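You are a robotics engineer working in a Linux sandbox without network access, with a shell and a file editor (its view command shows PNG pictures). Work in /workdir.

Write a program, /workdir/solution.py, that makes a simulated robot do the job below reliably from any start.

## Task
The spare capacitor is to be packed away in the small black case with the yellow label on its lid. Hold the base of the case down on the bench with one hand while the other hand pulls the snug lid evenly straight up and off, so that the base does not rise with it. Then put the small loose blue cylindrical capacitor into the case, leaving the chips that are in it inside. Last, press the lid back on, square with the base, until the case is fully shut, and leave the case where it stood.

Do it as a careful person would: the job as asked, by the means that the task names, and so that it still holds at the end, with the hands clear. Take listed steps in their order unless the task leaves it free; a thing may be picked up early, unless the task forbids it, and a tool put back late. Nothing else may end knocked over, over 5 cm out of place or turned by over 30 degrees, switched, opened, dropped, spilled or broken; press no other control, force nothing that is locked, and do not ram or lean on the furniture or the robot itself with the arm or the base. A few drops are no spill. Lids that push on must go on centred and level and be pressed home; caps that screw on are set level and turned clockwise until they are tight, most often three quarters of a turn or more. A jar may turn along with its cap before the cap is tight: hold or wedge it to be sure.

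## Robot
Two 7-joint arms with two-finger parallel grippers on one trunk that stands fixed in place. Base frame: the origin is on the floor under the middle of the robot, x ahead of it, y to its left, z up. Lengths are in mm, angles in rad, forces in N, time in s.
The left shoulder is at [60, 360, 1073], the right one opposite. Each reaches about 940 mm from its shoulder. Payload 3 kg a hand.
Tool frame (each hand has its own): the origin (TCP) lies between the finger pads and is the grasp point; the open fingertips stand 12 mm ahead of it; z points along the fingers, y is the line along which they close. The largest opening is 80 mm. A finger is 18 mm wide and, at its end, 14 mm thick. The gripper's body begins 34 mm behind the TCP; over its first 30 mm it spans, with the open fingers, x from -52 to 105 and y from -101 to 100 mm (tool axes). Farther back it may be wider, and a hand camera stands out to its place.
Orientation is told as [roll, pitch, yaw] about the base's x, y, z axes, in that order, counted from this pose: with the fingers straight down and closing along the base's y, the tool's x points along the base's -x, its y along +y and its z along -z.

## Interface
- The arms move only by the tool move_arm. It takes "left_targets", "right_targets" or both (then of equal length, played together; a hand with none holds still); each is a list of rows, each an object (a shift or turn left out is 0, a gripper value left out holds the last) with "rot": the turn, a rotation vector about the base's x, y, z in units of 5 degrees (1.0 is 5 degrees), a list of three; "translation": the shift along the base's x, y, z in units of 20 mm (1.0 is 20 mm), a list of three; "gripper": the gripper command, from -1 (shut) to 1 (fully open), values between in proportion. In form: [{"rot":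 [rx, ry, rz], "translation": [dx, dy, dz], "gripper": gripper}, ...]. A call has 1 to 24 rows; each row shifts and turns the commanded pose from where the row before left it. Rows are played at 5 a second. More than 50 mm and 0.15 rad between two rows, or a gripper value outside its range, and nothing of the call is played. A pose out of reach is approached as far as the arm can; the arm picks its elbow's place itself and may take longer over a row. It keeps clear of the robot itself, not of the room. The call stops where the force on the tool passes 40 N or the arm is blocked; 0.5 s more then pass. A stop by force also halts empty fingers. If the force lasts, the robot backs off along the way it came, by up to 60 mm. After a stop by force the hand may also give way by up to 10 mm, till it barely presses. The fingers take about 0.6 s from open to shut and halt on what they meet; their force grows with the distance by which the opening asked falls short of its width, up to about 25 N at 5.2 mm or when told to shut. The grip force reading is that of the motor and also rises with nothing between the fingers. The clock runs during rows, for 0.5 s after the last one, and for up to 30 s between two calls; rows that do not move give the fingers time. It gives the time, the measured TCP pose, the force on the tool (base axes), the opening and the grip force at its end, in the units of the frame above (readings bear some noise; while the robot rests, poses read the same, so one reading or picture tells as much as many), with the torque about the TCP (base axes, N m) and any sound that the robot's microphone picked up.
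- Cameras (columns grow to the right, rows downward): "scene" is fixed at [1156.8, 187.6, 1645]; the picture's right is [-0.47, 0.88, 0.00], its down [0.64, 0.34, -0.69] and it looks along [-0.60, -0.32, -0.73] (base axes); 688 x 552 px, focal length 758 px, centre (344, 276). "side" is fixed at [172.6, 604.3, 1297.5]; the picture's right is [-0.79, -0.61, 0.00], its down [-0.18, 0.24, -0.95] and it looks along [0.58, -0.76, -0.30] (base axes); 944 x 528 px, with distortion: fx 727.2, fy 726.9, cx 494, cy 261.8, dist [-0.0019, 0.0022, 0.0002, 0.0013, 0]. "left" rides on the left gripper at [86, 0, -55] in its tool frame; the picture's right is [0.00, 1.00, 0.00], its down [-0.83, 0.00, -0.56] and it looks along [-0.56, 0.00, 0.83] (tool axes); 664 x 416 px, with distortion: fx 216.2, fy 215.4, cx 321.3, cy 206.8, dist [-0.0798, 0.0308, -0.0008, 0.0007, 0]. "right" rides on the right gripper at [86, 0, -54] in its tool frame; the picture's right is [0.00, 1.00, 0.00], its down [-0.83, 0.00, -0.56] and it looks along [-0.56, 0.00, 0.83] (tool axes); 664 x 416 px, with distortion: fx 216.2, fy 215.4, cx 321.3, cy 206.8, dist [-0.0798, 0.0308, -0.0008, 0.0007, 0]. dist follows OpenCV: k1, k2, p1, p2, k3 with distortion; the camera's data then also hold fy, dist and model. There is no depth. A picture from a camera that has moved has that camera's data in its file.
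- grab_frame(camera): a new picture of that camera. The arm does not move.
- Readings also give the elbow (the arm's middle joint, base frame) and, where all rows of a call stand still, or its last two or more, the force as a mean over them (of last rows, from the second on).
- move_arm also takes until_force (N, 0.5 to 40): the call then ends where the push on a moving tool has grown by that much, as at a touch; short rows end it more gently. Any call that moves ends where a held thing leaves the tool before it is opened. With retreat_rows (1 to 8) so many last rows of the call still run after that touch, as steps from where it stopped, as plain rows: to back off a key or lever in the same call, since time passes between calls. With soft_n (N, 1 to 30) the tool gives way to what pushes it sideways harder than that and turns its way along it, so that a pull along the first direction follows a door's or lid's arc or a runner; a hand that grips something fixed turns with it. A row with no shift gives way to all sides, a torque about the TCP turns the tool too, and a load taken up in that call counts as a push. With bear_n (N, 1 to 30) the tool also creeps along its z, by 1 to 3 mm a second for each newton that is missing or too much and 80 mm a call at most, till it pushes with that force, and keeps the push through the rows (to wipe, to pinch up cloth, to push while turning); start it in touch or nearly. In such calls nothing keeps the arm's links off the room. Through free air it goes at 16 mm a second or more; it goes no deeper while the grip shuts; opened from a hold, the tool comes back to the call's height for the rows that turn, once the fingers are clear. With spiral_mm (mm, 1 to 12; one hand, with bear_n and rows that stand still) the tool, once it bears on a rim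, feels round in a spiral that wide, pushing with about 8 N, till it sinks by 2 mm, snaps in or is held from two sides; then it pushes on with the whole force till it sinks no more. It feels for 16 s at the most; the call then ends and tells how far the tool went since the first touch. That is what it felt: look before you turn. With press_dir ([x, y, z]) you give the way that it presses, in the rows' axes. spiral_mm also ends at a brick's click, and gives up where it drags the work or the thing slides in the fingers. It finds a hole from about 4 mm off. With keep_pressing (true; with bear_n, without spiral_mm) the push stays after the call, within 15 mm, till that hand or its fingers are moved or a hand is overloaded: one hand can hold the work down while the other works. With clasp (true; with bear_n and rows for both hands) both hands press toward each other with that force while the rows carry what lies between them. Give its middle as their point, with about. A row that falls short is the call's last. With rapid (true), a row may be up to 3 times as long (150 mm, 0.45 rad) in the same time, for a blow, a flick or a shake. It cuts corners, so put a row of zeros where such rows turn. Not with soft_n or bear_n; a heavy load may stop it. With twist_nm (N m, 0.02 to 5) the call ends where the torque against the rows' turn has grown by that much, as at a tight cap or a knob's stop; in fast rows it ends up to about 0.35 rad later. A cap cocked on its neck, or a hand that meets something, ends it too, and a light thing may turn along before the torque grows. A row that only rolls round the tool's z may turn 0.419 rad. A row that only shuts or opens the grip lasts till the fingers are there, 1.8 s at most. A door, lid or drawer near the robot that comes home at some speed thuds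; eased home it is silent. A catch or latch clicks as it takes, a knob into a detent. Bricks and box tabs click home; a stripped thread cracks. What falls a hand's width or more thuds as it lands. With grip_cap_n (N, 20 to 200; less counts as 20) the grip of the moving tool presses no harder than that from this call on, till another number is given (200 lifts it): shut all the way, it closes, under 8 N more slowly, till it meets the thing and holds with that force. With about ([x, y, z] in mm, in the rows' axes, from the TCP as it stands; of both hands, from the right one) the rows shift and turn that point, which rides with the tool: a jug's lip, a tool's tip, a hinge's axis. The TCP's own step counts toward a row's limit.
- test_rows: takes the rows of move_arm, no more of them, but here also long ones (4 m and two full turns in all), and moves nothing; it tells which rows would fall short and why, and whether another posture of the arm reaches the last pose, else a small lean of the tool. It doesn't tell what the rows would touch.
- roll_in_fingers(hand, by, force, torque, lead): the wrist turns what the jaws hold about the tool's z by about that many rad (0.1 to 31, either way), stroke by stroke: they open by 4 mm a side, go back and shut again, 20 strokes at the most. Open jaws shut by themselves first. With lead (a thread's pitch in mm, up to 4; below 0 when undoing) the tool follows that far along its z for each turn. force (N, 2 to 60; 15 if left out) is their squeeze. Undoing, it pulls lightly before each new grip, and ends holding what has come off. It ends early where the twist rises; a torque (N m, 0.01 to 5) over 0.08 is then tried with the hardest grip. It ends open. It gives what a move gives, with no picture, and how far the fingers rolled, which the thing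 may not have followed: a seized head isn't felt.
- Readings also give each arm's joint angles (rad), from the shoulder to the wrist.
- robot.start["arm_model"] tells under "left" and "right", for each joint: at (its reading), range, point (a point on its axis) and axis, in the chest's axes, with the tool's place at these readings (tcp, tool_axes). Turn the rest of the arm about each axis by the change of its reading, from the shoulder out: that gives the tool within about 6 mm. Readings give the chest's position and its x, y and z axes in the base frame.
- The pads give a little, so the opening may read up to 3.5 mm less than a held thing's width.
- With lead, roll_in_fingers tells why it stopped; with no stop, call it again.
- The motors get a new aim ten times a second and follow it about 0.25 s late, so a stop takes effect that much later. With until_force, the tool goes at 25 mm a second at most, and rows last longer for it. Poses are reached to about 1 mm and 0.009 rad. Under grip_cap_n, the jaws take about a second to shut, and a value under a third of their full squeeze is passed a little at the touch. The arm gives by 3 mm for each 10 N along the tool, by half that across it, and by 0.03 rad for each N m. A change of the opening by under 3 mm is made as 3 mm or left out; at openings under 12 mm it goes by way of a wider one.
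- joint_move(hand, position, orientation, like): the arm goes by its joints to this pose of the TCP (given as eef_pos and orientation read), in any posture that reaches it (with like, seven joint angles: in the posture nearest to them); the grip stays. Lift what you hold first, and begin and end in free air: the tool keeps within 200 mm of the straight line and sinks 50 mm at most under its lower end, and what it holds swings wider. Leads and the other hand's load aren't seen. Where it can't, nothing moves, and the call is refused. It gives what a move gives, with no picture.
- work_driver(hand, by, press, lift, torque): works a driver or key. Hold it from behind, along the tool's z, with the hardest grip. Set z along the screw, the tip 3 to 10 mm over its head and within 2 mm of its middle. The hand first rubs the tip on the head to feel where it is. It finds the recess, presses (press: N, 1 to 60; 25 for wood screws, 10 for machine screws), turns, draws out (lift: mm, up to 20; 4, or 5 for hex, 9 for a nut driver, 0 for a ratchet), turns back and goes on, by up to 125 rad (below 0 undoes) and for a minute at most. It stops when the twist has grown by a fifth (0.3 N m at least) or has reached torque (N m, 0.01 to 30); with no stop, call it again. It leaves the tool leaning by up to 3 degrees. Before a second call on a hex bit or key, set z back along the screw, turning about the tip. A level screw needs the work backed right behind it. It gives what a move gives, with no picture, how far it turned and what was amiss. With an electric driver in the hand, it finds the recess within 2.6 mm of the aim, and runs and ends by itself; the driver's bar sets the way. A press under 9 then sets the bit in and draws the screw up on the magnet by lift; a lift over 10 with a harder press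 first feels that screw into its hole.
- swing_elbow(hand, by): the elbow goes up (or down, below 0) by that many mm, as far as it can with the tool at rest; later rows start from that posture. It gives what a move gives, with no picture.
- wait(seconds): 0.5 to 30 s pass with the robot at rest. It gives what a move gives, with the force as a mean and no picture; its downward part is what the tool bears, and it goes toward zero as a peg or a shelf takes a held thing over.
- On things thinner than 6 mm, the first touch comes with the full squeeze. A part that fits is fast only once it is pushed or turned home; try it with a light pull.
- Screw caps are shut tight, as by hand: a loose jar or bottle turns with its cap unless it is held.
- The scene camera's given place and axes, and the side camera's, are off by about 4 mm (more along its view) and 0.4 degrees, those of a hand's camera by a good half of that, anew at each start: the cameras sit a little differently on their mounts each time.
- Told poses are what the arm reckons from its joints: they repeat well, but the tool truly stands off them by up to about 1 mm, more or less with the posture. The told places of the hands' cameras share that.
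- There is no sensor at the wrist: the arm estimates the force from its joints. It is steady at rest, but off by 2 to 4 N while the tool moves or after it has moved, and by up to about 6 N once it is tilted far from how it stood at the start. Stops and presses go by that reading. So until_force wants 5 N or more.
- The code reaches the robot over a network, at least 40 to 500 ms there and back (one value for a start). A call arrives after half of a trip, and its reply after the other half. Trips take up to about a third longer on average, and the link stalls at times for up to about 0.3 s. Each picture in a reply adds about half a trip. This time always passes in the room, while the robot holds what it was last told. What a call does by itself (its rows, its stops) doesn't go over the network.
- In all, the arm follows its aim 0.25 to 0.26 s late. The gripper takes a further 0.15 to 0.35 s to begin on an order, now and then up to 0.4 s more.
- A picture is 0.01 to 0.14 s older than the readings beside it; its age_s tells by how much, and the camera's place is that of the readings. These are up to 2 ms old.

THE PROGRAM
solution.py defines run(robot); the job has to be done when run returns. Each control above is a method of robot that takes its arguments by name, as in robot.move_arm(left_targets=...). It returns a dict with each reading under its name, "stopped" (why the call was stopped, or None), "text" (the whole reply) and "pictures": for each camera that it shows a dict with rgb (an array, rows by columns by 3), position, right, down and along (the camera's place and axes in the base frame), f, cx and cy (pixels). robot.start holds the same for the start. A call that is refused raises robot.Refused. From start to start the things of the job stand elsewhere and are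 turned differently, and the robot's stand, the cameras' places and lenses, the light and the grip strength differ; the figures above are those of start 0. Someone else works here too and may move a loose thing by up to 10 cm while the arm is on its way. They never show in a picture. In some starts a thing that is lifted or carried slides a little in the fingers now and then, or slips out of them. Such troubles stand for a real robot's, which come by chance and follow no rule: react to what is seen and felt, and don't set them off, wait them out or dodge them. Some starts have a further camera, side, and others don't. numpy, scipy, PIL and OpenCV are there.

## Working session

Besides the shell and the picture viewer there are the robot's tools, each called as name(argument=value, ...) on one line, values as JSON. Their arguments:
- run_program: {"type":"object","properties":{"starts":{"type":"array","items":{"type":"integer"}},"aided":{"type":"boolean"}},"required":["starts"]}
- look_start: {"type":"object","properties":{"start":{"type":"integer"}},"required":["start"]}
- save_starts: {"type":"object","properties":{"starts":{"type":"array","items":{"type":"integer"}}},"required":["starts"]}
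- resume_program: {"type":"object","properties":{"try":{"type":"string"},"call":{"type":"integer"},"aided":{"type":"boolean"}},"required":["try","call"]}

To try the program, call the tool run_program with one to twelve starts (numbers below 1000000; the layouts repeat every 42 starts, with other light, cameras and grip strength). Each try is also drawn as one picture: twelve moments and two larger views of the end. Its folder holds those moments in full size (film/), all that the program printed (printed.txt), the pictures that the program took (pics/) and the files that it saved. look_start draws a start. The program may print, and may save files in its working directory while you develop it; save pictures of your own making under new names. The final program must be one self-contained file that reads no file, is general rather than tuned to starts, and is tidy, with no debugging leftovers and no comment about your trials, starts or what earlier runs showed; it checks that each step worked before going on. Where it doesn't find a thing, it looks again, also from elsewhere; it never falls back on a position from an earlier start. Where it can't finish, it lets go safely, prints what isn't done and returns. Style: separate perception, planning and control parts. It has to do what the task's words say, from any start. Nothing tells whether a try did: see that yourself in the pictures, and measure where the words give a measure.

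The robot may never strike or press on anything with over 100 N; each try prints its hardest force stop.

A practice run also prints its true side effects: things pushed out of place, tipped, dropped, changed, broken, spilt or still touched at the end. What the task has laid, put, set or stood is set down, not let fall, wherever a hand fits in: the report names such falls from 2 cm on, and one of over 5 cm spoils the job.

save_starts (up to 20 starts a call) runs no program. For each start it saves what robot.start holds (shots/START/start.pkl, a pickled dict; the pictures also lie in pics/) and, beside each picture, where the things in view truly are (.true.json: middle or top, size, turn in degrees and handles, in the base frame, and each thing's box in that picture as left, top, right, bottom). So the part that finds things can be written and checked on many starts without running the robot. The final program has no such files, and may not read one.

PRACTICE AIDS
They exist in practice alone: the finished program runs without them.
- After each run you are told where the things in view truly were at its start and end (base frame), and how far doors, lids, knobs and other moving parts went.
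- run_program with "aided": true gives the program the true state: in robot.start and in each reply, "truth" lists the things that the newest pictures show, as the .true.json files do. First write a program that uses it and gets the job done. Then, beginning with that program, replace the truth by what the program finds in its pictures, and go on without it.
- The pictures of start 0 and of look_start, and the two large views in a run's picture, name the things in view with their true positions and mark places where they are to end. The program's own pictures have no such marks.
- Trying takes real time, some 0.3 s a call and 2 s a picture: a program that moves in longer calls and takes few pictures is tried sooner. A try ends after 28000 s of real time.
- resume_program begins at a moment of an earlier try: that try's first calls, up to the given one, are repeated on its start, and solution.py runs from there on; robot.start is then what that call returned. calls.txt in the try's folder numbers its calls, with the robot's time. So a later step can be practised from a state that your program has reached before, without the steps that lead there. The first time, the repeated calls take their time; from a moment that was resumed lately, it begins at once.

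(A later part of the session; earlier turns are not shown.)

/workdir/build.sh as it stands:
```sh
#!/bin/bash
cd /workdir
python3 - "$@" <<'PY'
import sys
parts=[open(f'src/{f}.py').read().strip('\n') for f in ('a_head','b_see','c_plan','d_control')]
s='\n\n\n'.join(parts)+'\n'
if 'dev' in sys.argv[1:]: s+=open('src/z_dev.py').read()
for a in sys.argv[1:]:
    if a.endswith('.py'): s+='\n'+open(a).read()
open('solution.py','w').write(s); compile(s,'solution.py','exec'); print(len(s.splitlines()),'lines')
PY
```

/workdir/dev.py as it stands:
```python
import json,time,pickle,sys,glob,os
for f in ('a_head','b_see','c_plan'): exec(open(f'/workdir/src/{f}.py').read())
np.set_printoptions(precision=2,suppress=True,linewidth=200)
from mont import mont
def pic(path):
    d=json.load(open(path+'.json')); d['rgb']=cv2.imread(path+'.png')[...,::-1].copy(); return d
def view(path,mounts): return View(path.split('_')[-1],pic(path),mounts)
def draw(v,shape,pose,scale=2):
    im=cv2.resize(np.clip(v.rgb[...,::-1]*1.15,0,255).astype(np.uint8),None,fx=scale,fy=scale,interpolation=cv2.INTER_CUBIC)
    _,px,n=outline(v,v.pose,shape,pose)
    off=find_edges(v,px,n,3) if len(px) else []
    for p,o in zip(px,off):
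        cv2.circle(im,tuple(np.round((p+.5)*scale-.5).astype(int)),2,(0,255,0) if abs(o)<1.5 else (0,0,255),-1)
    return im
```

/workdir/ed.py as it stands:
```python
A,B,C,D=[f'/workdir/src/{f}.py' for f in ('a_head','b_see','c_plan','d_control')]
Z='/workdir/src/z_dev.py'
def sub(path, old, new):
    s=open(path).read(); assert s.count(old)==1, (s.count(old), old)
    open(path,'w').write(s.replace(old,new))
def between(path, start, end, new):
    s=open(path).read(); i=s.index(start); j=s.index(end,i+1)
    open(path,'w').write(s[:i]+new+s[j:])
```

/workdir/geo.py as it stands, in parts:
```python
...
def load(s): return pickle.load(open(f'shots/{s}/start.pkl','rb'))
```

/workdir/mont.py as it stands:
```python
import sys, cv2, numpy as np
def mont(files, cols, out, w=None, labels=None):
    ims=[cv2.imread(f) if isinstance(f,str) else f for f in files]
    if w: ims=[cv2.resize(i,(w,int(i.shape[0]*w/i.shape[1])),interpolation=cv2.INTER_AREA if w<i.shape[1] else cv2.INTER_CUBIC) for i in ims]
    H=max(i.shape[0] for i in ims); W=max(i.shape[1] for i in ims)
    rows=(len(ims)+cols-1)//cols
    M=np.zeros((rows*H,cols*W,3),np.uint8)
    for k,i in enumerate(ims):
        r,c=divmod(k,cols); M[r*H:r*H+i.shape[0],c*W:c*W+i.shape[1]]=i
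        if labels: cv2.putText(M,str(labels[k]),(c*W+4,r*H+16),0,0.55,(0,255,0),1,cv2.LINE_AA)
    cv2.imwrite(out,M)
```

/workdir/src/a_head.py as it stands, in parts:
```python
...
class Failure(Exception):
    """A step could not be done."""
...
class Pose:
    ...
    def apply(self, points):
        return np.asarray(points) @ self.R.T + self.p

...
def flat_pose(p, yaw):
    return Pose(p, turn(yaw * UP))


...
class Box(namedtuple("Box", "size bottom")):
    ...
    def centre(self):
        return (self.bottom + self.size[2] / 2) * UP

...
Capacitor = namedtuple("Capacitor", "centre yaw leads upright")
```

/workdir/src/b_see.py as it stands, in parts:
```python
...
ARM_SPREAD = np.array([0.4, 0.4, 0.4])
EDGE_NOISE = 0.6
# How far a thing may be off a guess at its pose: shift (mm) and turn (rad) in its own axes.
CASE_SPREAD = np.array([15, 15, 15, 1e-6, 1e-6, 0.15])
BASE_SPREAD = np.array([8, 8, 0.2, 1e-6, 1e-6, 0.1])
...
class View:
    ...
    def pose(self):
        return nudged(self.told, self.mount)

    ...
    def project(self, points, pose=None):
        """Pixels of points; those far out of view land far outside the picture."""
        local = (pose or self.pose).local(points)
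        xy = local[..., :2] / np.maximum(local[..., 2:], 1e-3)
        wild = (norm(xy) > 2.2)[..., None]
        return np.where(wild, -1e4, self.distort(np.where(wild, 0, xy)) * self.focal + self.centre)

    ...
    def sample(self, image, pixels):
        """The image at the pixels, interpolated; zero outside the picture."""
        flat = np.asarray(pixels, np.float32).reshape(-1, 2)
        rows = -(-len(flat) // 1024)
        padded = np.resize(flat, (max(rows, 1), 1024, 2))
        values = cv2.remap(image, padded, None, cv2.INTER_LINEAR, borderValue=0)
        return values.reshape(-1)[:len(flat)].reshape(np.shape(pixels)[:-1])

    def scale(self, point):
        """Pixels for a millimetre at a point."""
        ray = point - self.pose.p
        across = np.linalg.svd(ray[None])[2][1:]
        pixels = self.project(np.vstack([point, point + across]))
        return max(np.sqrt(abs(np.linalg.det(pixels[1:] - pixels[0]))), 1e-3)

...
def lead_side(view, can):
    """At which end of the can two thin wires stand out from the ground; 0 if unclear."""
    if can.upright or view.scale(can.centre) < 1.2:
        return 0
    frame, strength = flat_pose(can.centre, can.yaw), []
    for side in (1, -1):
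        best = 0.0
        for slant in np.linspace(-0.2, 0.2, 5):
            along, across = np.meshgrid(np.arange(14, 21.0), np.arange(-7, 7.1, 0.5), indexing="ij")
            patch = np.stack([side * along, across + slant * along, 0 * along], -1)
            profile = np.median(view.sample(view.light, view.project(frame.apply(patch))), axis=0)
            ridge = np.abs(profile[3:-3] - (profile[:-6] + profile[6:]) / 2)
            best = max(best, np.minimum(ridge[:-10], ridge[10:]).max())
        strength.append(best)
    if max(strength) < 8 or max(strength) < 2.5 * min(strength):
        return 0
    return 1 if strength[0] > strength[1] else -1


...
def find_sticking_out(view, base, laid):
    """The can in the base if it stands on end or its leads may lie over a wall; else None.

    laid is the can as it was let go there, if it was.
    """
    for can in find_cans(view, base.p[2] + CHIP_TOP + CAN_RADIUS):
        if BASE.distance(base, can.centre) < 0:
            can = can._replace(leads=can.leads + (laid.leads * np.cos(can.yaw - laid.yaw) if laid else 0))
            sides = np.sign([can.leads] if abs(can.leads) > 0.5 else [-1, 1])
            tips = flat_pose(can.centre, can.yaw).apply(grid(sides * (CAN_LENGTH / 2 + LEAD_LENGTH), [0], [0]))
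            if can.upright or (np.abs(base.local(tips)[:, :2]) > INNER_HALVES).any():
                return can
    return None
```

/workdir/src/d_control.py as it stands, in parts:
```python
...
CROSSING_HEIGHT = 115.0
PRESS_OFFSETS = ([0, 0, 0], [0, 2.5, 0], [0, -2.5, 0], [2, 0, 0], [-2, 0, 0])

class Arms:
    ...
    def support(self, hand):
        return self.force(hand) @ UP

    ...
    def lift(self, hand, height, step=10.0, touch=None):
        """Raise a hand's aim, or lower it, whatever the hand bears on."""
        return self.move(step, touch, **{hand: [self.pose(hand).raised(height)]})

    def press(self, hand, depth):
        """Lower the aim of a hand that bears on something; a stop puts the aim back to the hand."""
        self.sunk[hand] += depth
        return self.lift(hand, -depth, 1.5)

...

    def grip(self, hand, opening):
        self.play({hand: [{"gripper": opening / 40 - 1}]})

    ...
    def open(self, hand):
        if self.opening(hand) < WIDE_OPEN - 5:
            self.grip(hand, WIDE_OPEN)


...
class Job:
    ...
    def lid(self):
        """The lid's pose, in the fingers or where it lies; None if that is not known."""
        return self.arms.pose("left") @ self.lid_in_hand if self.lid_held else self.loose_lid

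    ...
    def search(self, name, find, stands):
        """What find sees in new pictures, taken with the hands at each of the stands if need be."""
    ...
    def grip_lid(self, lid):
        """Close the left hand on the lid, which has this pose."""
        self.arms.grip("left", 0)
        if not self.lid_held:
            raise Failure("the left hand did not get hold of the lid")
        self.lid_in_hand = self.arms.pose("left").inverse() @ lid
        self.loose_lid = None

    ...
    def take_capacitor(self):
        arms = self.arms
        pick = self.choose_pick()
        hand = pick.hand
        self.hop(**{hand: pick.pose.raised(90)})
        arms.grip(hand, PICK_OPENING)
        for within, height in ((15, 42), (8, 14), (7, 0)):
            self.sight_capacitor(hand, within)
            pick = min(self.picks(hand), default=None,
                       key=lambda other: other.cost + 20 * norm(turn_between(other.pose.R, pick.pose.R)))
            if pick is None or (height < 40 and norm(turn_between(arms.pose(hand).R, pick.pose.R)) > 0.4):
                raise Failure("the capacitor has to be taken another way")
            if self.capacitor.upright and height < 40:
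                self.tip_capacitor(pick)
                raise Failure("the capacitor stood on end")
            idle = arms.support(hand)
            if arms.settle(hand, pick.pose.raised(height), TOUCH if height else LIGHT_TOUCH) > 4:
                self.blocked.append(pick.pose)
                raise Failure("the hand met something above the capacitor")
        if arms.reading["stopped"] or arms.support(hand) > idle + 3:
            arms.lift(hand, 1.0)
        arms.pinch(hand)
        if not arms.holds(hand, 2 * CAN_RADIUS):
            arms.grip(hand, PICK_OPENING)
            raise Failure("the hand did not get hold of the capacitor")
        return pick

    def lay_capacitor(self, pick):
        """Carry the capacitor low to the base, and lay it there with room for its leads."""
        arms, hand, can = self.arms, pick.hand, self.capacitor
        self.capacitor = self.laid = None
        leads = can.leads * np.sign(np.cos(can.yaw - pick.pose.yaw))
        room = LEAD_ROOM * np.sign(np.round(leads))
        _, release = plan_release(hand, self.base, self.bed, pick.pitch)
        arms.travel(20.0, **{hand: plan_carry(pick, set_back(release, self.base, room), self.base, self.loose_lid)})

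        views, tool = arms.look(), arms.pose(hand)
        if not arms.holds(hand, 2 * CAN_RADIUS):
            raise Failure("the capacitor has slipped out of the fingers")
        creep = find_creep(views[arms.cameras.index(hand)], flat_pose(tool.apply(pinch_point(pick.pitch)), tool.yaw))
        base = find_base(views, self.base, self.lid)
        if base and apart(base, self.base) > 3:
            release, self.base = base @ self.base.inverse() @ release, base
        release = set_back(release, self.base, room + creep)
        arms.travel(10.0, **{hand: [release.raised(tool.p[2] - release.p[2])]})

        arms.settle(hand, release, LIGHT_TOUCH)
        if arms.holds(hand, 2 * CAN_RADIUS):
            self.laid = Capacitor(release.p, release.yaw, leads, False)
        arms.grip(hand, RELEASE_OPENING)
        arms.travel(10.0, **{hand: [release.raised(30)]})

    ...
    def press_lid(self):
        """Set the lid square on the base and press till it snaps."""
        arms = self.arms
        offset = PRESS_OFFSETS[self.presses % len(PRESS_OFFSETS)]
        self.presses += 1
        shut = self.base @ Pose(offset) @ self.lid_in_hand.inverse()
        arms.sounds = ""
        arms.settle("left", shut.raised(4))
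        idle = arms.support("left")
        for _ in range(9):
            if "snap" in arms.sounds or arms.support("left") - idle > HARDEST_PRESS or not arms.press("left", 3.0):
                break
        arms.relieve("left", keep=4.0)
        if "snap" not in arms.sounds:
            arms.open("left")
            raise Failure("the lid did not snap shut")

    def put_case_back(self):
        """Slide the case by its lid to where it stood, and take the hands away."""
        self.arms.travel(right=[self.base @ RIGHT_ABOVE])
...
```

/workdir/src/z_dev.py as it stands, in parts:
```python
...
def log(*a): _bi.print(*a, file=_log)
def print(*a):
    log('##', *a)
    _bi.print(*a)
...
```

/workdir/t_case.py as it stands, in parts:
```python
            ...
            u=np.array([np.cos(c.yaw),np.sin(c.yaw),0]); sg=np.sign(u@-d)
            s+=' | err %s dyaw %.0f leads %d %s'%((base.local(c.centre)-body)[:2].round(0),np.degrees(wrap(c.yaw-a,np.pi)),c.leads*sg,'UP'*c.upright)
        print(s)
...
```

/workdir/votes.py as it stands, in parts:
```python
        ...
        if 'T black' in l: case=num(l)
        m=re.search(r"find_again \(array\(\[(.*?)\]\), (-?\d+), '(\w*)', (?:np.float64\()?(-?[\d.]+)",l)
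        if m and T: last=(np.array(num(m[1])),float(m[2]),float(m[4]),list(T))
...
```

run_program(starts=[101,102,103,104,106,107,108,109], aided=true)

```text
start 101: the program ran to its end; ended at 235 s after 204 calls; force stops 0; side effects: none; picture: runs/024_start101/film.png
truly, at the start (base frame, mm): black chip case middle [779.0, 99.0, 870.0], turned 0.0 degrees; spare capacitor middle [860.0, 46.0, 855.0], turned -119.0 degrees; chip case lid middle [779.0, 99.0, 896.0], turned 0.0 degrees
truly, at the end (base frame, mm): black chip case middle [778.0, 101.0, 870.0], turned 0.0 degrees; chip case lid middle [778.0, 101.0, 896.0], turned 0.0 degrees; new relay middle [986.0, -153.0, 863.0], turned -96.0 degrees; new relay middle [1006.0, -155.0, 863.0], turned -96.0 degrees; iron cord middle [1026.0, 146.0, 856.0]; control board middle [1015.0, -131.0, 869.0], turned -96.0 degrees; pliers middle [963.0, 341.0, 858.0], turned -70.0 degrees; lacquer brush middle [1048.0, 28.0, 854.0], turned 2.0 degrees; flux brush middle [1048.0, 48.0, 854.0], turned 2.0 degrees; cover flap middle [1072.0, -142.0, 880.0], turned to -0.0 degrees (shut 0.0, open 110.0); old relay middle [994.0, -254.0, 861.0], turned 15.0 degrees; small solder reel middle [1095.0, -15.0, 866.0], turned -90.0 degrees; old relay middle [1016.0, -252.0, 861.0], turned -135.0 degrees; preheater power key middle [971.0, 450.0, 876.0], slid to -0.0 (shut 0.0, open 2.0); silicone work mat middle [1068.0, -212.0, 857.0], turned -90.0 degrees; tip tinner tin middle [1130.0, -82.0, 871.0], turned -70.0 degrees
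truly, parts that move: cover flap turns from 0 (shut) to 110 (open) degrees: -0 at the start, -0 to -0 on the way, -0 at the end; preheater power key slides from 0 (shut) to 2 (open) mm: -0 at the start, -0 to -0 on the way, -0 at the end; preheater dial turns from 0 (shut) to 240 (open) degrees: 0 at the start, 0 to 0 on the way, 0 at the end
Trying again: the lid has sprung up again.
Trying again: the capacitor stuck out of the case.
The capacitor is in the case, and the case is shut where it stood.

start 102: the program ran to its end; ended at 123 s after 105 calls; force stops 0; side effects: none; picture: runs/024_start102/film.png
truly, at the start (base frame, mm): black chip case middle [729.0, 49.0, 870.0], turned 0.0 degrees; spare capacitor middle [815.0, -226.0, 855.0], turned 126.0 degrees; chip case lid middle [729.0, 49.0, 896.0], turned 0.0 degrees
truly, at the end (base frame, mm): black chip case middle [728.0, 50.0, 870.0], turned 0.0 degrees; chip case lid middle [728.0, 50.0, 896.0], turned 0.0 degrees; new relay middle [936.0, -203.0, 863.0], turned -96.0 degrees; new relay middle [956.0, -205.0, 863.0], turned -96.0 degrees; iron cord middle [976.0, 96.0, 856.0]; control board middle [965.0, -181.0, 869.0], turned -96.0 degrees; pliers middle [913.0, 291.0, 858.0], turned -70.0 degrees; lacquer brush middle [998.0, -22.0, 854.0], turned 2.0 degrees; flux brush middle [998.0, -2.0, 854.0], turned 2.0 degrees; cover flap middle [1022.0, -192.0, 880.0], turned to -0.0 degrees (shut 0.0, open 110.0); old relay middle [944.0, -304.0, 861.0], turned 15.0 degrees; small solder reel middle [1045.0, -65.0, 866.0], turned -90.0 degrees; old relay middle [966.0, -302.0, 861.0], turned -135.0 degrees; silicone work mat middle [1018.0, -262.0, 857.0],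 turned -90.0 degrees; preheater power key middle [921.0, 400.0, 876.0], slid to -0.0 (shut 0.0, open 2.0); tip tinner tin middle [1080.0, -132.0, 871.0], turned -70.0 degrees
truly, parts that move: cover flap turns from 0 (shut) to 110 (open) degrees: -0 at the start, -0 to -0 on the way, -0 at the end; preheater dial turns from 0 (shut) to 240 (open) degrees: 0 at the start, 0 to 0 on the way, 0 at the end; preheater power key slides from 0 (shut) to 2 (open) mm: -0 at the start, -0 to -0 on the way, -0 at the end
The capacitor is in the case, and the case is shut where it stood.

start 103: the program ran to its end; ended at 181 s after 152 calls; force stops 0; side effects: none; picture: runs/024_start103/film.png
truly, at the start (base frame, mm): black chip case middle [729.0, 99.0, 870.0], turned 0.0 degrees; spare capacitor middle [777.0, 2.0, 855.0], turned 0.0 degrees; chip case lid middle [729.0, 99.0, 896.0], turned 0.0 degrees
truly, at the end (base frame, mm): black chip case middle [728.0, 98.0, 870.0], turned 0.0 degrees; chip case lid middle [728.0, 98.0, 896.0], turned 0.0 degrees; new relay middle [936.0, -153.0, 863.0], turned -96.0 degrees; new relay middle [956.0, -155.0, 863.0], turned -96.0 degrees; iron cord middle [976.0, 146.0, 856.0]; control board middle [965.0, -131.0, 869.0], turned -96.0 degrees; pliers middle [913.0, 341.0, 858.0], turned -70.0 degrees; lacquer brush middle [998.0, 28.0, 854.0], turned 2.0 degrees; flux brush middle [998.0, 48.0, 854.0], turned 2.0 degrees; cover flap middle [1022.0, -142.0, 880.0], turned to -0.0 degrees (shut 0.0, open 110.0); small solder reel middle [1045.0, -15.0, 866.0], turned -90.0 degrees; silicone work mat middle [1018.0, -212.0, 857.0], turned -90.0 degrees; preheater power key middle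 [921.0, 450.0, 876.0], slid to -0.0 (shut 0.0, open 2.0); tip tinner tin middle [1080.0, -82.0, 871.0], turned -70.0 degrees; soldering iron middle [1101.0, 235.0, 891.0], turned -90.0 degrees; module cover middle [1067.0, -148.0, 880.0], turned -97.0 degrees
truly, parts that move: cover flap turns from 0 (shut) to 110 (open) degrees: -0 at the start, -0 to -0 on the way, -0 at the end; preheater power key slides from 0 (shut) to 2 (open) mm: -0 at the start, -0 to -0 on the way, -0 at the end; preheater dial turns from 0 (shut) to 240 (open) degrees: 0 at the start, 0 to 0 on the way, 0 at the end
Trying again: the capacitor stuck out of the case.
The capacitor is in the case, and the case is shut where it stood.

start 104: the program ran to its end; ended at 114 s after 99 calls; force stops 0; side effects: none; picture: runs/024_start104/film.png
truly, at the start (base frame, mm): black chip case middle [779.0, 149.0, 870.0], turned 0.0 degrees; spare capacitor middle [698.0, 151.0, 855.0], turned 135.0 degrees
truly, at the end (base frame, mm): black chip case middle [777.0, 149.0, 870.0], turned 0.0 degrees; chip case lid middle [777.0, 149.0, 896.0], turned 0.0 degrees; new relay middle [986.0, -103.0, 863.0], turned -96.0 degrees; new relay middle [1006.0, -105.0, 863.0], turned -96.0 degrees; iron cord middle [1026.0, 196.0, 856.0]; control board middle [1015.0, -81.0, 869.0], turned -96.0 degrees; pliers middle [963.0, 391.0, 858.0], turned -70.0 degrees; lacquer brush middle [1048.0, 78.0, 854.0], turned 2.0 degrees; flux brush middle [1048.0, 98.0, 854.0], turned 2.0 degrees; cover flap middle [1072.0, -92.0, 880.0], turned to -0.0 degrees (shut 0.0, open 110.0); small solder reel middle [1095.0, 35.0, 866.0], turned -90.0 degrees; preheater power key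 middle [971.0, 500.0, 876.0], slid to -0.0 (shut 0.0, open 2.0); silicone work mat middle [1068.0, -162.0, 857.0], turned -90.0 degrees; tip tinner tin middle [1130.0, -32.0, 871.0], turned -70.0 degrees; soldering iron middle [1151.0, 285.0, 891.0], turned -90.0 degrees; module cover middle [1117.0, -98.0, 880.0], turned -97.0 degrees
truly, parts that move: cover flap turns from 0 (shut) to 110 (open) degrees: -0 at the start, -0 to -0 on the way, -0 at the end; preheater dial turns from 0 (shut) to 240 (open) degrees: 0 at the start, 0 to 0 on the way, 0 at the end; preheater power key slides from 0 (shut) to 2 (open) mm: -0 at the start, -0 to -0 on the way, -0 at the end
The capacitor is in the case, and the case is shut where it stood.

start 106: the program ran to its end; ended at 223 s after 170 calls; force stops 0; side effects: none; picture: runs/024_start106/film.png
truly, at the start (base frame, mm): black chip case middle [779.0, 99.0, 870.0], turned 0.0 degrees; spare capacitor middle [767.0, -127.0, 855.0], turned 91.0 degrees; chip case lid middle [779.0, 99.0, 896.0], turned 0.0 degrees
truly, at the end (base frame, mm): black chip case middle [778.0, 98.0, 870.0], turned 0.0 degrees; chip case lid middle [778.0, 98.0, 896.0], turned 0.0 degrees; new relay middle [986.0, -153.0, 863.0], turned -96.0 degrees; new relay middle [1006.0, -155.0, 863.0], turned -96.0 degrees; iron cord middle [1026.0, 146.0, 856.0]; control board middle [1015.0, -131.0, 869.0], turned -96.0 degrees; pliers middle [963.0, 341.0, 858.0], turned -70.0 degrees; lacquer brush middle [1048.0, 28.0, 854.0], turned 2.0 degrees; flux brush middle [1048.0, 48.0, 854.0], turned 2.0 degrees; cover flap middle [1072.0, -142.0, 880.0], turned to -0.0 degrees (shut 0.0, open 110.0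); small solder reel middle [1095.0, -15.0, 866.0], turned -90.0 degrees; silicone work mat middle [1068.0, -212.0, 857.0], turned -90.0 degrees; preheater power key middle [971.0, 450.0, 876.0], slid to -0.0 (shut 0.0, open 2.0); tip tinner tin middle [1130.0, -82.0, 871.0], turned -70.0 degrees; soldering iron middle [1151.0, 235.0, 891.0], turned -90.0 degrees; module cover middle [1117.0, -148.0, 880.0], turned -97.0 degrees
truly, parts that move: cover flap turns from 0 (shut) to 110 (open) degrees: -0 at the start, -0 to -0 on the way, -0 at the end; preheater dial turns from 0 (shut) to 240 (open) degrees: 0 at the start, 0 to 0 on the way, 0 at the end; preheater power key slides from 0 (shut) to 2 (open) mm: -0 at the start, -0 to -0 on the way, -0 at the end
Trying again: the capacitor is no longer where it was.
Trying again: the capacitor stuck out of the case.
The capacitor is in the case, and the case is shut where it stood.

start 107: the program ran to its end; ended at 164 s after 132 calls; force stops 1, the hardest at 40 N; side effects: none; picture: runs/024_start107/film.png
truly, at the start (base frame, mm): black chip case middle [729.0, 99.0, 870.0], turned 0.0 degrees; spare capacitor middle [809.0, -45.0, 855.0], turned -151.0 degrees; chip case lid middle [729.0, 99.0, 896.0], turned 0.0 degrees
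truly, at the end (base frame, mm): black chip case middle [728.0, 99.0, 870.0], turned 0.0 degrees; chip case lid middle [728.0, 99.0, 896.0], turned 0.0 degrees; new relay middle [936.0, -153.0, 863.0], turned -96.0 degrees; new relay middle [956.0, -155.0, 863.0], turned -96.0 degrees; iron cord middle [976.0, 146.0, 856.0]; control board middle [965.0, -131.0, 869.0], turned -96.0 degrees; pliers middle [913.0, 341.0, 858.0], turned -70.0 degrees; lacquer brush middle [998.0, 28.0, 854.0], turned 2.0 degrees; flux brush middle [998.0, 48.0, 854.0], turned 2.0 degrees; cover flap middle [1022.0, -142.0, 880.0], turned to -0.0 degrees (shut 0.0, open 110.0); old relay middle [944.0, -254.0, 861.0], turned 15.0 degrees; small solder reel middle [1045.0, -15.0, 866.0], turned -90.0 degrees; old relay middle [966.0, -252.0, 861.0], turned -135.0 degrees; preheater power key middle [921.0, 450.0, 876.0], slid to -0.0 (shut 0.0, open 2.0); silicone work mat middle [1018.0, -212.0, 857.0], turned -90.0 degrees; tip tinner tin middle [1080.0, -82.0, 871.0], turned -70.0 degrees
truly, parts that move: cover flap turns from 0 (shut) to 110 (open) degrees: -0 at the start, -0 to -0 on the way, -0 at the end; preheater dial turns from 0 (shut) to 240 (open) degrees: 0 at the start, 0 to 0 on the way, 0 at the end; preheater power key slides from 0 (shut) to 2 (open) mm: -0 at the start, -0 to -0 on the way, -0 at the end
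Trying again: the capacitor stuck out of the case.
The capacitor is in the case, and the case is shut where it stood.

start 108: the program ran to its end; ended at 144 s after 102 calls; force stops 0; side effects: none; picture: runs/024_start108/film.png
truly, at the start (base frame, mm): black chip case middle [829.0, 149.0, 870.0], turned 0.0 degrees; spare capacitor middle [832.0, -10.0, 855.0], turned 6.0 degrees; chip case lid middle [829.0, 149.0, 896.0], turned 0.0 degrees
truly, at the end (base frame, mm): black chip case middle [829.0, 150.0, 870.0], turned 0.0 degrees; chip case lid middle [829.0, 150.0, 896.0], turned 0.0 degrees; iron cord middle [1076.0, 196.0, 856.0]; new relay middle [1036.0, -103.0, 863.0], turned -96.0 degrees; pliers middle [1013.0, 391.0, 858.0], turned -70.0 degrees; new relay middle [1056.0, -105.0, 863.0], turned -96.0 degrees; control board middle [1065.0, -81.0, 869.0], turned -96.0 degrees; flux brush middle [1098.0, 98.0, 854.0], turned 2.0 degrees; lacquer brush middle [1098.0, 78.0, 854.0], turned 2.0 degrees; cover flap middle [1122.0, -92.0, 880.0], turned to -0.0 degrees (shut 0.0, open 110.0); small solder reel middle [1145.0, 35.0, 866.0], turned -90.0 degrees; soldering iron middle [1201.0, 285.0, 891.0], turned -90.0 degrees; silicone work mat middle [1118.0, -162.0, 857.0], turned -90.0 degrees; preheater dial middle [1011.0, 544.0, 874.0], turned to 0.0 degrees (shut 0.0, open 240.0); tip tinner tin middle [1180.0, -32.0, 871.0], turned -70.0 degrees; glass dish middle [1170.0, 395.0, 857.0], turned -90.0 degrees
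truly, parts that move: cover flap turns from 0 (shut) to 110 (open) degrees: -0 at the start, -0 to -0 on the way, -0 at the end; preheater power key slides from 0 (shut) to 2 (open) mm: -0 at the start, -0 to -0 on the way, -0 at the end; preheater dial turns from 0 (shut) to 240 (open) degrees: 0 at the start, 0 to 0 on the way, 0 at the end
The capacitor is in the case, and the case is shut where it stood.

start 109: the program ran to its end; ended at 315 s after 275 calls; force stops 0; side effects: none; picture: runs/024_start109/film.png
truly, at the start (base frame, mm): black chip case middle [779.0, 99.0, 870.0], turned 0.0 degrees; spare capacitor middle [745.0, -28.0, 855.0], turned -125.0 degrees; chip case lid middle [779.0, 99.0, 896.0], turned 0.0 degrees
truly, at the end (base frame, mm): black chip case middle [779.0, 96.0, 870.0], turned 0.0 degrees; chip case lid middle [779.0, 96.0, 896.0], turned 0.0 degrees; new relay middle [986.0, -153.0, 863.0], turned -96.0 degrees; new relay middle [1006.0, -155.0, 863.0], turned -96.0 degrees; iron cord middle [1026.0, 146.0, 856.0]; control board middle [1015.0, -131.0, 869.0], turned -96.0 degrees; lacquer brush middle [1048.0, 28.0, 854.0], turned 2.0 degrees; pliers middle [963.0, 341.0, 858.0], turned -70.0 degrees; flux brush middle [1048.0, 48.0, 854.0], turned 2.0 degrees; cover flap middle [1072.0, -142.0, 880.0], turned to -0.0 degrees (shut 0.0, open 110.0); small solder reel middle [1095.0, -15.0, 866.0], turned -90.0 degrees; silicone work mat middle [1068.0, -212.0, 857.0], turned -90.0 degrees; tip tinner tin middle [1130.0, -82.0, 871.0], turned -70.0 degrees; preheater power key middle [971.0, 450.0, 876.0], slid to -0.0 (shut 0.0, open 2.0); soldering iron middle [1151.0, 235.0, 891.0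], turned -90.0 degrees; module cover middle [1117.0, -148.0, 880.0], turned -97.0 degrees
truly, parts that move: cover flap turns from 0 (shut) to 110 (open) degrees: -0 at the start, -0 to -0 on the way, -0 at the end; preheater dial turns from 0 (shut) to 240 (open) degrees: 0 at the start, 0 to 0 on the way, 0 at the end; preheater power key slides from 0 (shut) to 2 (open) mm: -0 at the start, -0 to -0 on the way, -0 at the end
Trying again: the lid has sprung up again.
Trying again: the capacitor stuck out of the case.
Trying again: the lid did not snap shut.
The capacitor is in the case, and the case is shut where it stood.
```

```bash
cd /workdir; for d in runs/024_*; do echo "== $d"; grep -h "##\|sticking\|creep\|set_back\|heard\|STOP: .*\(40\|block\|left the\)" $d/log.txt | sed 's/.*TEXT: //; s/np.float64//g; s/array//; s/  */ /g; s/find_//' | cut -c1-110 | tr '\n' ';'; echo;  grep "T spare capacitor" $d/log.txt | tail -1| tr -s ' '; done
```

```text
== runs/024_start101
## Trying emulation {'room': -4, 'blind': 1};heard: pop; ~ set_back ((-4.0), (4.0)); ~ creep 1.25; ~ set_back ((-2.8), (2.7));heard: snap;heard: pop;## Trying again: the lid has sprung up again.; ~ sticking_out ((([ 9.59, -0.33, 37. ]), 190, (-1.9857054569730175), False), (0.9997761509621199)); ~ set_back ((10.0), (10.0)); ~ creep 1.75; ~ set_back ((11.8), (11.8));## Trying again: the capacitor stuck out of the case.; ~ sticking_out (None, (3.9519408960892375));heard: snap;## The capacitor is in the case, and the case is shut where it stood.;
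 T spare capacitor [ 772. 104. 883. -179. 11.]
== runs/024_start102
## Trying emulation {'room': -7, 'blind': 1};heard: pop; ~ set_back ((-0.0), (0.0)); ~ creep 0.0; ~ set_back ((0.0), (0.0));heard: snap;## The capacitor is in the case, and the case is shut where it stood.;
 T spare capacitor [722. 50. 883. 0. 11.]
== runs/024_start103
## Trying emulation {'room': -4};heard: pop; ~ set_back ((4.0), (4.0)); ~ creep 0.0; ~ set_back ((4.0), (4.0)); ~ sticking_out ((([-12.44, 0.39, 37. ]), 350, (-1.9694595796168521), False), (-1.9999365286317334)); ~ set_back ((-10.0), (10.0)); ~ creep 0.0; ~ set_back ((-10.0), (10.0));## Trying again: the capacitor stuck out of the case.; ~ sticking_out (None, (-2.937388083099555));heard: snap;## The capacitor is in the case, and the case is shut where it stood.;
 T spare capacitor [729. 99. 883. 1. 11.]
== runs/024_start104
## Trying emulation {};heard: pop; ~ set_back ((10.0), (10.0)); ~ creep 0.5; ~ set_back ((10.5), (10.5)); ~ sticking_out (None, (1.9999961691891817));heard: snap;## The capacitor is in the case, and the case is shut where it stood.;
 T spare capacitor [ 783. 151. 883. -175. 11.]
== runs/024_start106
## Trying emulation {'room': -10};heard: pop;## Trying again: the capacitor is no longer where it was.; ~ set_back ((-10.0), (10.0)); ~ creep 1.5; ~ set_back ((-8.5), (8.5)); ~ sticking_out ((([10.63, 1.8 , 37. ]), 201, (-3.8879859879791945), False), (2.9957983636690937)); ~ set_back ((10.0), (10.0)); ~ creep -1.75; ~ set_back ((8.2), (8.2));## Trying again: the capacitor stuck out of the case.; ~ sticking_out (None, (4.710793399005147));heard: snap;## The capacitor is in the case, and the case is shut where it stood.;
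 T spare capacitor [ 774. 100. 883. -179. 34.]
== runs/024_start107
## Trying emulation {'room': -2};heard: pop; #57 t73 grip<pinch | R [799.1, -49.9, 863.1] F[-1.1, 0.0, -0.1] o15.4 g4.0 STOP: stopped in row 1 (right hand; ~ set_back ((-2.0), (2.0)); ~ creep 0.0; ~ set_back ((-2.0), (2.0)); ~ sticking_out ((([ 8.28, -2.27, 37. ]), 189, (-2.9779744326336983), False), (1.9998914539027521)); ~ set_back ((10.0), (10.0)); ~ creep 0.0; ~ set_back ((10.0), (10.0));## Trying again: the capacitor stuck out of the case.; ~ sticking_out (None, (4.911125562208775));heard: snap;## The capacitor is in the case, and the case is shut where it stood.;
 T spare capacitor [ 723. 99. 883. -180. 11.]
== runs/024_start108
## Trying emulation {'room': -7};heard: pop; ~ set_back ((7.0), (7.0)); ~ creep 0.5; ~ set_back ((7.5), (7.5)); ~ sticking_out (None, (-1.99998621268415));heard: snap;## The capacitor is in the case, and the case is shut where it stood.;
 T spare capacitor [824. 151. 883. 6. 34.]
== runs/024_start109
## Trying emulation {'room': -10, 'blind': 1};heard: pop; ~ set_back ((10.0), (10.0)); ~ creep -0.5; ~ set_back ((9.5), (9.5));heard: snap;heard: pop;## Trying again: the lid has sprung up again.; ~ sticking_out ((([-15.88, -4.27, 37. ]), 354, (-2.9528348663006843), False), (-1.9997809391542942)); ~ set_back ((-10.0), (10.0)); ~ creep 0.0; ~ set_back ((-10.0), (10.0));## Trying again: the capacitor stuck out of the case.; ~ sticking_out (None, (-4.900910627798709));heard: snap;## Trying again: the lid did not snap shut.;heard: pop; ~ sticking_out (None, (-4.900910627798709));heard: snap;## The capacitor is in the case, and the case is shut where it stood.;
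 T spare capacitor [780. 96. 883. 0. 11.]
```

```bash
cd /workdir; grep -v "spare chip" runs/024_start107/log.txt | grep -B9 -A7 "#57 " | sed 's/  */ /g' | cut -c1-330; echo; grep -v "spare chip" runs/024_start109/log.txt | grep -B22 -A1 "did not snap" | sed 's/  */ /g' | cut -c1-170; grep "find_again" runs/024_start102/log.txt
```

```text
 #48 t62 settle<take_capacitor | R [800.2, -48.6, 904.8] F[-0.7, 0.1, -0.2] o24.4 g0.0
 #49 t63 settle<take_capacitor | R [800.1, -48.6, 902.8] F[-0.9, 0.7, 0.2] o24.4 g0.0
 #50 t64 settle<take_capacitor | R [800.9, -49.6, 904.5] F[-1.1, 0.1, 0.5] o24.4 g0.2
 ~ find_again (array([800.6 , -48.94]), 27, '', np.float64(1.0), '')
 #52 t67 settle<take_capacitor | R [799.5, -49.0, 875.5] F[-1.5, 0.8, -0.4] o24.4 g0.1
 ~ find_again (array([800.25, -48.92]), 27, '', np.float64(2.0), '')
 #54 t69 settle<take_capacitor | R [799.3, -49.5, 863.1] F[-0.5, 0.3, 2.3] o24.1 g0.0
 #55 t70 settle<take_capacitor | R [799.3, -49.5, 863.0] F[-2.0, -0.5, 6.0] o24.1 g0.1
 #56 t72 lift<take_capacitor | R [799.3, -49.5, 863.0] F[-1.3, -0.3, 4.3] o24.1 g0.1
 #57 t73 grip<pinch | R [799.1, -49.9, 863.1] F[-1.1, 0.0, -0.1] o15.4 g4.0 STOP: stopped in row 1 (right hand): the force on the tool passed its limit at 40 N (the readings are from after the stop); the commanded pose is now the measured one
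 T spare capacitor [ 810. -46. 855. -160. 11.]
 #58 t74 grip<pinch | R [799.1, -49.8, 863.2] F[-1.1, 0.0, -0.2] o8.7 g27.3
 ~ set_back (np.float64(-2.0), np.float64(2.0))
 #59 t77 travel<lay_capacitor | R [727.8, 98.7, 912.3] F[-0.2, -0.2, -0.3] o8.7 g26.8
 T spare capacitor [740. 99. 905. 180. 12.]
 ~ find_creep 0.0
 ~ find_base [727.53 98.15 850.42] rot [-0. -0. 0.03] [0.9 0.79 0.68 0.64]

 ~ grip_depth 11.4
 #177 t219 travel<carry_lid | L [780.9, 215.8, 919.6] F[1.4, 1.9, -0.6] o57.1 g35.4
 ~ find_base [778.67 100.23 850.11] rot [-0. 0. -0.68] [1. 1. 0.92 0.43]
 #182 t223 travel<carry_lid | L [779.2, 101.4, 919.7] F[1.9, 0.5, -1.2] o57.1 g35.5
 T chip case lid [779. 100. 910. -1. 0.]
 ~ find_held_lid [778.47 99.84 909.55] rot [ 0.41 0.03 -0.59] change [ 0.12 0.02 -0.46] [0.95 0.88 0.7 0.45]
 ~ grip_depth 11.0
 #187 t226 settle<press_lid | L [779.2, 104.9, 910.0] F[0.8, 0.5, -0.7] o57.1 g35.4
 T chip case lid [779. 103. 900. -1. 0.]
 #188 t227 lift<press | L [779.4, 105.2, 907.3] F[1.0, 0.3, 0.2] o57.1 g34.6
 T chip case lid [779. 103. 897. -1. 0.]
 #189 t228 lift<press | L [779.5, 105.2, 907.1] F[0.3, 0.2, 4.9] o57.1 g34.9
 #190 t230 lift<press | L [780.1, 105.1, 906.9] F[-0.7, 0.3, 9.6] o57.1 g34.7
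 #191 t231 lift<press | L [780.3, 105.0, 905.7] F[0.5, 1.1, 12.2] o57.1 g35.0
 #192 t232 lift<press | L [780.5, 105.0, 905.6] F[-0.3, 0.9, 16.4] o57.1 g35.0
 #193 t234 lift<press | L [781.0, 105.1, 905.6] F[-1.5, 1.2, 21.2] o57.1 g35.7
 T chip case lid [781. 103. 896. -1. 0.]
 #194 t235 lift<press | L [781.1, 105.2, 905.4] F[0.5, -0.2, 25.8] o57.1 g35.0
 #195 t236 lift<press | L [781.5, 105.2, 905.1] F[-1.3, 0.1, 30.8] o57.1 g35.0
 #196 t237 lift<relieve | L [779.0, 105.0, 905.8] F[1.6, 0.5, 0.3] o57.1 g35.0
 T chip case lid [779. 103. 896. -1. 1.]
 #197 t239 grip<open | L [779.0, 104.9, 905.8] F[1.8, 0.4, -0.2] o79.9 g0.1 TEXT: heard: snap
## Trying again: the lid did not snap shut.
 #198 t241 travel<withdraw | L [779.9, 165.3, 1006.2] F[1.7, 2.3, -0.2] o79.9 g0.0
   ~ find_again (array([ 811.98, -222.37]), 305, '', np.float64(0.0), '')
   ~ find_again (array([ 811.94, -222.66]), 307, '', np.float64(0.0), '')
   ~ find_again (array([ 812.61, -222.57]), 303, '', np.float64(0.0), '')
```

```bash
cd /workdir; cat > votes2.py <<'E'
import glob,re,sys,numpy as np
num=lambda s:[float(x) for x in re.findall(r'-?\d+\.?\d*',s)]
S=[]
for f in sorted(glob.glob('runs/*/log.txt')):
    if f[5:8]<sys.argv[1]: continue
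    T=None;seq=''
    for l in open(f):
        if 'T spare capacitor' in l: T=num(l)
        m=re.search(r"find_again \(array\(\[(.*?)\]\), (-?\d+), '(\w*)', (?:np.float64\()?(-?[\d.]+)",l)
        if m and T and T[2]<860 and 'KEPT' not in l:
            seq+='+' if np.cos(np.radians(float(m[2])-T[3]-180))>0 else '-'
        if 'grip<pinch' in l or 'grip<take_cap' in l:
            if seq: S.append(seq)
            seq=''
print(' '.join(S))
E
python3 votes2.py 016; python3 - <<'E'
from PIL import Image
import glob
ps=sorted(glob.glob('/workdir/runs/024_start102/pics/*right.png'))
print([p[-13:-10] for p in ps])
W=Image.new('RGB',(1440,360))
for i,p in enumerate(ps[5:9]):
    W.paste(Image.open(p).convert('RGB').crop((261,170,381,290)).resize((360,360),Image.LANCZOS),(i*360,0))
W.save('/tmp/v.png')
E
```

```text
+ +++ +++ +++ +++ -++ -++ +++ -+ -++ +-+ ++ --+ +++ -++ +++ +++ --- +++ ++ +++ --+ +- +++ +++ +++ -++ +++ -- +++ ++ +++ -++ +++ -++ +++ +++ +++ +++ +++ +++ +++ -++ +++ +++ +++ -+ -++ +++ +++ +++ +++ +++ +++ +++ +++ +++ -- +++ +++ +++ +++ +++ ++- +++ +-+ +++ +++ +++ +++ +++ +++ +- -++ +++ -++ +++
['000', '002', '008', '019', '042', '046', '053', '055', '061', '076', '091', '096', '101', '106', '121']
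```

View /tmp/v.png

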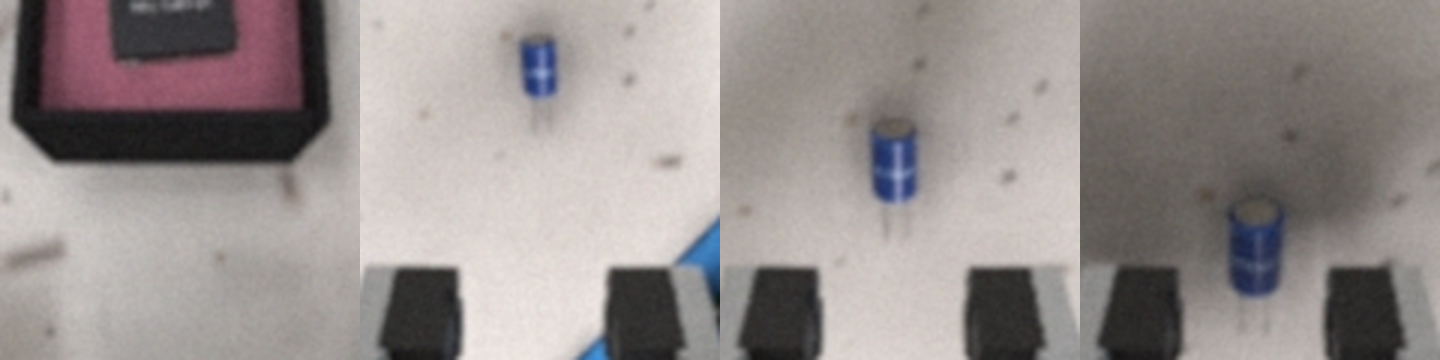

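```bash
cd /workdir; cat > t_votes.py <<'E'
from dev import *
import re
num=lambda s:[float(x) for x in re.findall(r'-?\d+\.?\d*',s)]
def strengths(view, can):
    frame, strength = flat_pose(can.centre, can.yaw), []
    for side in (1, -1):
        best = 0.0
        for slant in np.linspace(-0.2, 0.2, 5):
            along, across = np.meshgrid(np.arange(14, 21.0), np.arange(-7, 7.1, 0.5), indexing="ij")
            patch = np.stack([side * along, across + slant * along, 0 * along], -1)
            profile = np.median(view.sample(view.light, view.project(frame.apply(patch))), axis=0)
            ridge = np.abs(profile[3:-3] - (profile[:-6] + profile[6:]) / 2)
            best = max(best, np.minimum(ridge[:-10], ridge[10:]).max())
        strength.append(best)
    return strength
out=[]
for run in sorted(glob.glob('runs/*')):
    if run[5:8]<'016' or not os.path.exists(run+'/log.txt'): continue
    grabs=[int(l.split()[0]) for l in open(run+'/calls.txt') if 'grab_frame' in l]
    pics=sorted(p[:-4] for p in glob.glob(run+'/pics/*.png') if not os.path.basename(p).startswith('000'))
    if len(grabs)!=len(pics): continue
    at=dict(zip(grabs,pics)); T=None; seq=[]
    for l in open(run+'/log.txt'):
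        if 'T spare capacitor' in l: T=num(l)
        m=re.match(r'  #(\d+) ',l)
        if m: n=int(m[1])
        m=re.search(r"find_again \(array\(\[(.*?)\]\), (-?\d+)",l)
        if m and T and n+1 in at and 'KEPT' not in l:
            v=view(at[n+1],{}); z=855 if T[2]<860 else 887
            c=Capacitor(np.array([*num(m[1]),z]),np.radians(float(m[2])),0,False)
            if np.hypot(*(c.centre[:2]-T[:2]))>14: continue
            s=strengths(v,c); ok=np.cos(c.yaw-np.radians(T[3]+180))>0
            seq.append((s[0] if ok else s[1], s[1] if ok else s[0], 1 if ok else -1, v.scale(c.centre)))
        if ('grip<pinch' in l or 'grip<take_cap' in l) and seq:
            if len(seq)==3: out.append(seq)
            seq=[]
pickle.dump(out,open('/tmp/votes.pkl','wb'))
E
python3 t_votes.py; python3 - <<'E'
import pickle,numpy as np
np.set_printoptions(precision=1,suppress=True,linewidth=200)
o=np.array(pickle.load(open('/tmp/votes.pkl','rb'))); print(o.shape)
t,w,f,sc=np.moveaxis(o,-1,0)
print('scale',sc.mean(0))
for i in range(3): print('true',np.percentile(t[:,i],[0,5,25,50]),'wrong',np.percentile(w[:,i],[50,75,95,100]))
old=np.where((np.maximum(t,w)>=8)&(np.maximum(t,w)>=2.5*np.minimum(t,w))&(sc>=1.2),np.sign(t-w),0)
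print(np.sort(old.sum(1))[:14])
for k in (4,6,8):
  for g in (0,0.2):
    new=(t-w)/np.maximum(t+w,k)*(sc>=1.2)+g*f
    print(k,g,np.sort(new.sum(1))[:10], np.sort(new.ravel())[:6])
E
```

```text
(73, 3, 4)
scale [1.2 1.6 1.9]
true [ 0.5  1.8  5.6 13.2] wrong [ 1.8  2.6  4.1 19.5]
true [ 0.9  2.3 10.8 18.6] wrong [2.  2.9 4.4 5.3]
true [ 2.4  3.9  7.7 16.8] wrong [ 2.6  3.1  5.7 17.1]
[0. 0. 0. 0. 0. 0. 0. 0. 0. 1. 1. 1. 1. 1.]
4 0 [-0.8 -0.6 -0.2  0.3  0.5  0.6  0.7  0.7  0.9  0.9] [-0.9 -0.6 -0.4 -0.3 -0.2 -0.2]
4 0.2 [-0.4 -0.2 -0.   0.5  0.7  0.7  0.9  1.   1.2  1.2] [-1.1 -0.4 -0.3 -0.2 -0.2 -0.2]
6 0 [-0.8 -0.5 -0.2  0.3  0.5  0.6  0.7  0.7  0.9  0.9] [-0.9 -0.6 -0.3 -0.3 -0.2 -0.1]
6 0.2 [-0.4 -0.2  0.1  0.5  0.7  0.7  0.9  1.   1.2  1.2] [-1.1 -0.4 -0.2 -0.2 -0.2 -0.2]
8 0 [-0.6 -0.4 -0.2  0.3  0.5  0.6  0.6  0.7  0.9  0.9] [-0.9 -0.5 -0.2 -0.2 -0.2 -0.1]
8 0.2 [-0.4 -0.   0.2  0.5  0.7  0.7  0.9  1.   1.2  1.2] [-1.1 -0.3 -0.2 -0.2 -0.2 -0.2]
```

```bash
cd /workdir; cat > /tmp/e.py <<'E'
import sys; sys.path.insert(0,'/workdir')
from ed import *
sub(B,'''    """At which end of the can two thin wires stand out from the ground; 0 if unclear."""
    if can.upright or view.scale(can.centre) < 1.2:
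        return 0
''','''    """A vote for the end of the can at which two thin wires stand out from the ground.

    The outline, which shows the metal top, counts a little for the way that was fitted.
    """
    if can.upright or view.scale(can.centre) < 1.2:
        return 0.0
''')
sub(B,'''    if max(strength) < 8 or max(strength) < 2.5 * min(strength):
        return 0
    return 1 if strength[0] > strength[1] else -1
''','''    return (strength[0] - strength[1]) / max(sum(strength), 6) + 0.2
''')
sub(B,"if abs(can.leads) > 0.5 else","if abs(can.leads) > SURE_VOTE else")
sub(B,"EDGE_NOISE = 0.6\n","EDGE_NOISE = 0.6\nSURE_VOTE = 0.7\n")
sub(D,"LEAD_ROOM * np.sign(np.round(leads))","LEAD_ROOM * np.clip(leads / SURE_VOTE, -1, 1)")
sub(D,'''        if arms.reading["stopped"] or arms.support(hand) > idle + 3:
            arms.lift(hand, 1.0)
''','''        arms.ease_off(hand, idle)
''')
sub(D,'''    def grip(self, hand, opening):''','''    def ease_off(self, hand, idle):
        """Raise a hand that has touched down till it bears no more than the idle force, or comes free."""
        low = self.pose(hand).p[2]
        for _ in range(3):
            if self.pose(hand).p[2] < low + 0.3 and (self.reading["stopped"] or self.support(hand) > idle + 2):
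                self.lift(hand, 1.0)

    def grip(self, hand, opening):''')
sub(D,"PRESS_OFFSETS = ([0, 0, 0], [0, 2.5, 0]","PRESS_OFFSETS = ([0, 0, 0], [0, 0, 0], [0, 2.5, 0]")
sub(D,'''        if "snap" not in arms.sounds:
            arms.open("left")
            raise Failure("the lid did not snap shut")
''','''        if "snap" not in arms.sounds:
            arms.open("left")
            if "snap" not in arms.sounds:
                raise Failure("the lid did not snap shut")
            self.grip_lid(self.base)
''')
E
python3 /tmp/e.py; sed -i "s/leads %d %s/leads %.1f %s/" t_case.py; python3 t_case.py | grep -o "leads [-0-9.]*" | cut -c7- | sort -n | tr '\n' ' '
```

```text
-0.1 -0.1 0.0 0.1 0.1 0.1 0.1 0.2 0.3 0.3 0.3 0.3 0.3 0.3 0.3 0.4 0.4 0.4 0.4 0.4 0.4 0.5 0.5 0.5 0.5 0.5 0.5 0.5 0.5 0.5 0.6 0.6 0.6 0.6 0.6 0.6 0.6 0.7 0.7 0.7 0.7 0.7 0.7 0.7 0.7 0.8 0.8 0.8 0.8 0.9 0.9 0.9 0.9 0.9 0.9 0.9 1.0 1.0 1.0 1.0 1.0 1.1 
```

```bash
cd /workdir; cat > chk.py <<'E'
import glob,re,sys,numpy as np
num=lambda s:[float(x) for x in re.findall(r'-?\d+\.?\d*',s)]
for f in sorted(glob.glob('runs/*/log.txt')):
    if f[5:8]<sys.argv[1]: continue
    T=case=lid=None;zs=[];heard=[];tip=None;stops=[];notes=[];chips={};pin=[];press=[];low=0
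    for l in open(f):
        if 'T spare capacitor' in l:
            T=num(l)
        if 'T black' in l: case=num(l); zs.append(case[2])
        if 'T chip case lid' in l: lid=num(l)
        if '~ find_sticking_out' in l and T:
            a=np.radians(T[3]); w=-np.array([np.cos(a),np.sin(a)]); c=np.array(T[:2])-case[:2]
            tip='tip %s back %s z%d'%((c+15*w).round().astype(int),(c-15*w).round().astype(int),T[2])
        heard+=re.findall(r'heard: ([a-z, ]*)',l)
        if 'STOP' in l and 'as much as was asked' not in l: stops.append(l.split()[0]+l.split()[2]+(':40N' if 'limit' in l else ':slip' if 'left' in l.split('STOP')[1].split(':')[2] else ':'+l.split('STOP')[1].split(':')[2][:40]))
        if 'grip<pinch' in l: pin.append(re.search(r', ([\d.]+)\] F.* o([\d.]+)',l).expand(r'\1'))
        if 'heard: snap' in l: press.append(re.search(r'F\[.*?, .*?, (.*?)\]',l)[1])
    print(f[5:-8].replace('_start','s'),tip,'| maxz',zs and max(zs),'lid',lid and lid[2],'|',','.join(h.strip() for h in heard),'F',*press,'| pinch',*pin,'|',*stops)
E
python3 chk.py 024; ./build.sh dev
```

```text
024s101 tip [10  2] back [-20   2] z883 | maxz 870.0 lid 897.0 | pop,snap,pop,snap F 14.2 15.4 | pinch 865.3 898.3 |
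024s102 None | maxz 870.0 lid 897.0 | pop,snap F 16.0 | pinch 863.5 863.5 863.5 |
024s103 tip [-15   0] back [15  0] z883 | maxz 870.0 lid 897.0 | pop,snap F 15.0 | pinch 863.5 898.0 |
024s104 tip [21  3] back [-9  1] z883 | maxz 870.0 lid 896.0 | pop,snap F 12.8 | pinch 865.9 |
024s106 tip [12  1] back [-18   1] z883 | maxz 870.0 lid 896.0 | pop,snap F 8.5 | pinch 866.4 899.5 |
024s107 tip [9 0] back [-21   0] z883 | maxz 870.0 lid 897.0 | pop,snap F 14.8 | pinch 863.1 863.2 896.7 | #57grip<pinch:40N
024s108 tip [-20   0] back [10  4] z883 | maxz 870.0 lid 896.0 | pop,snap F 13.0 | pinch 865.8 |
024s109 tip [-14  -2] back [16 -2] z883 | maxz 870.0 lid 896.0 | pop,snap,pop,snap,pop,snap F 15.7 -0.2 12.3 | pinch 865.2 898.7 |
1705 lines
```

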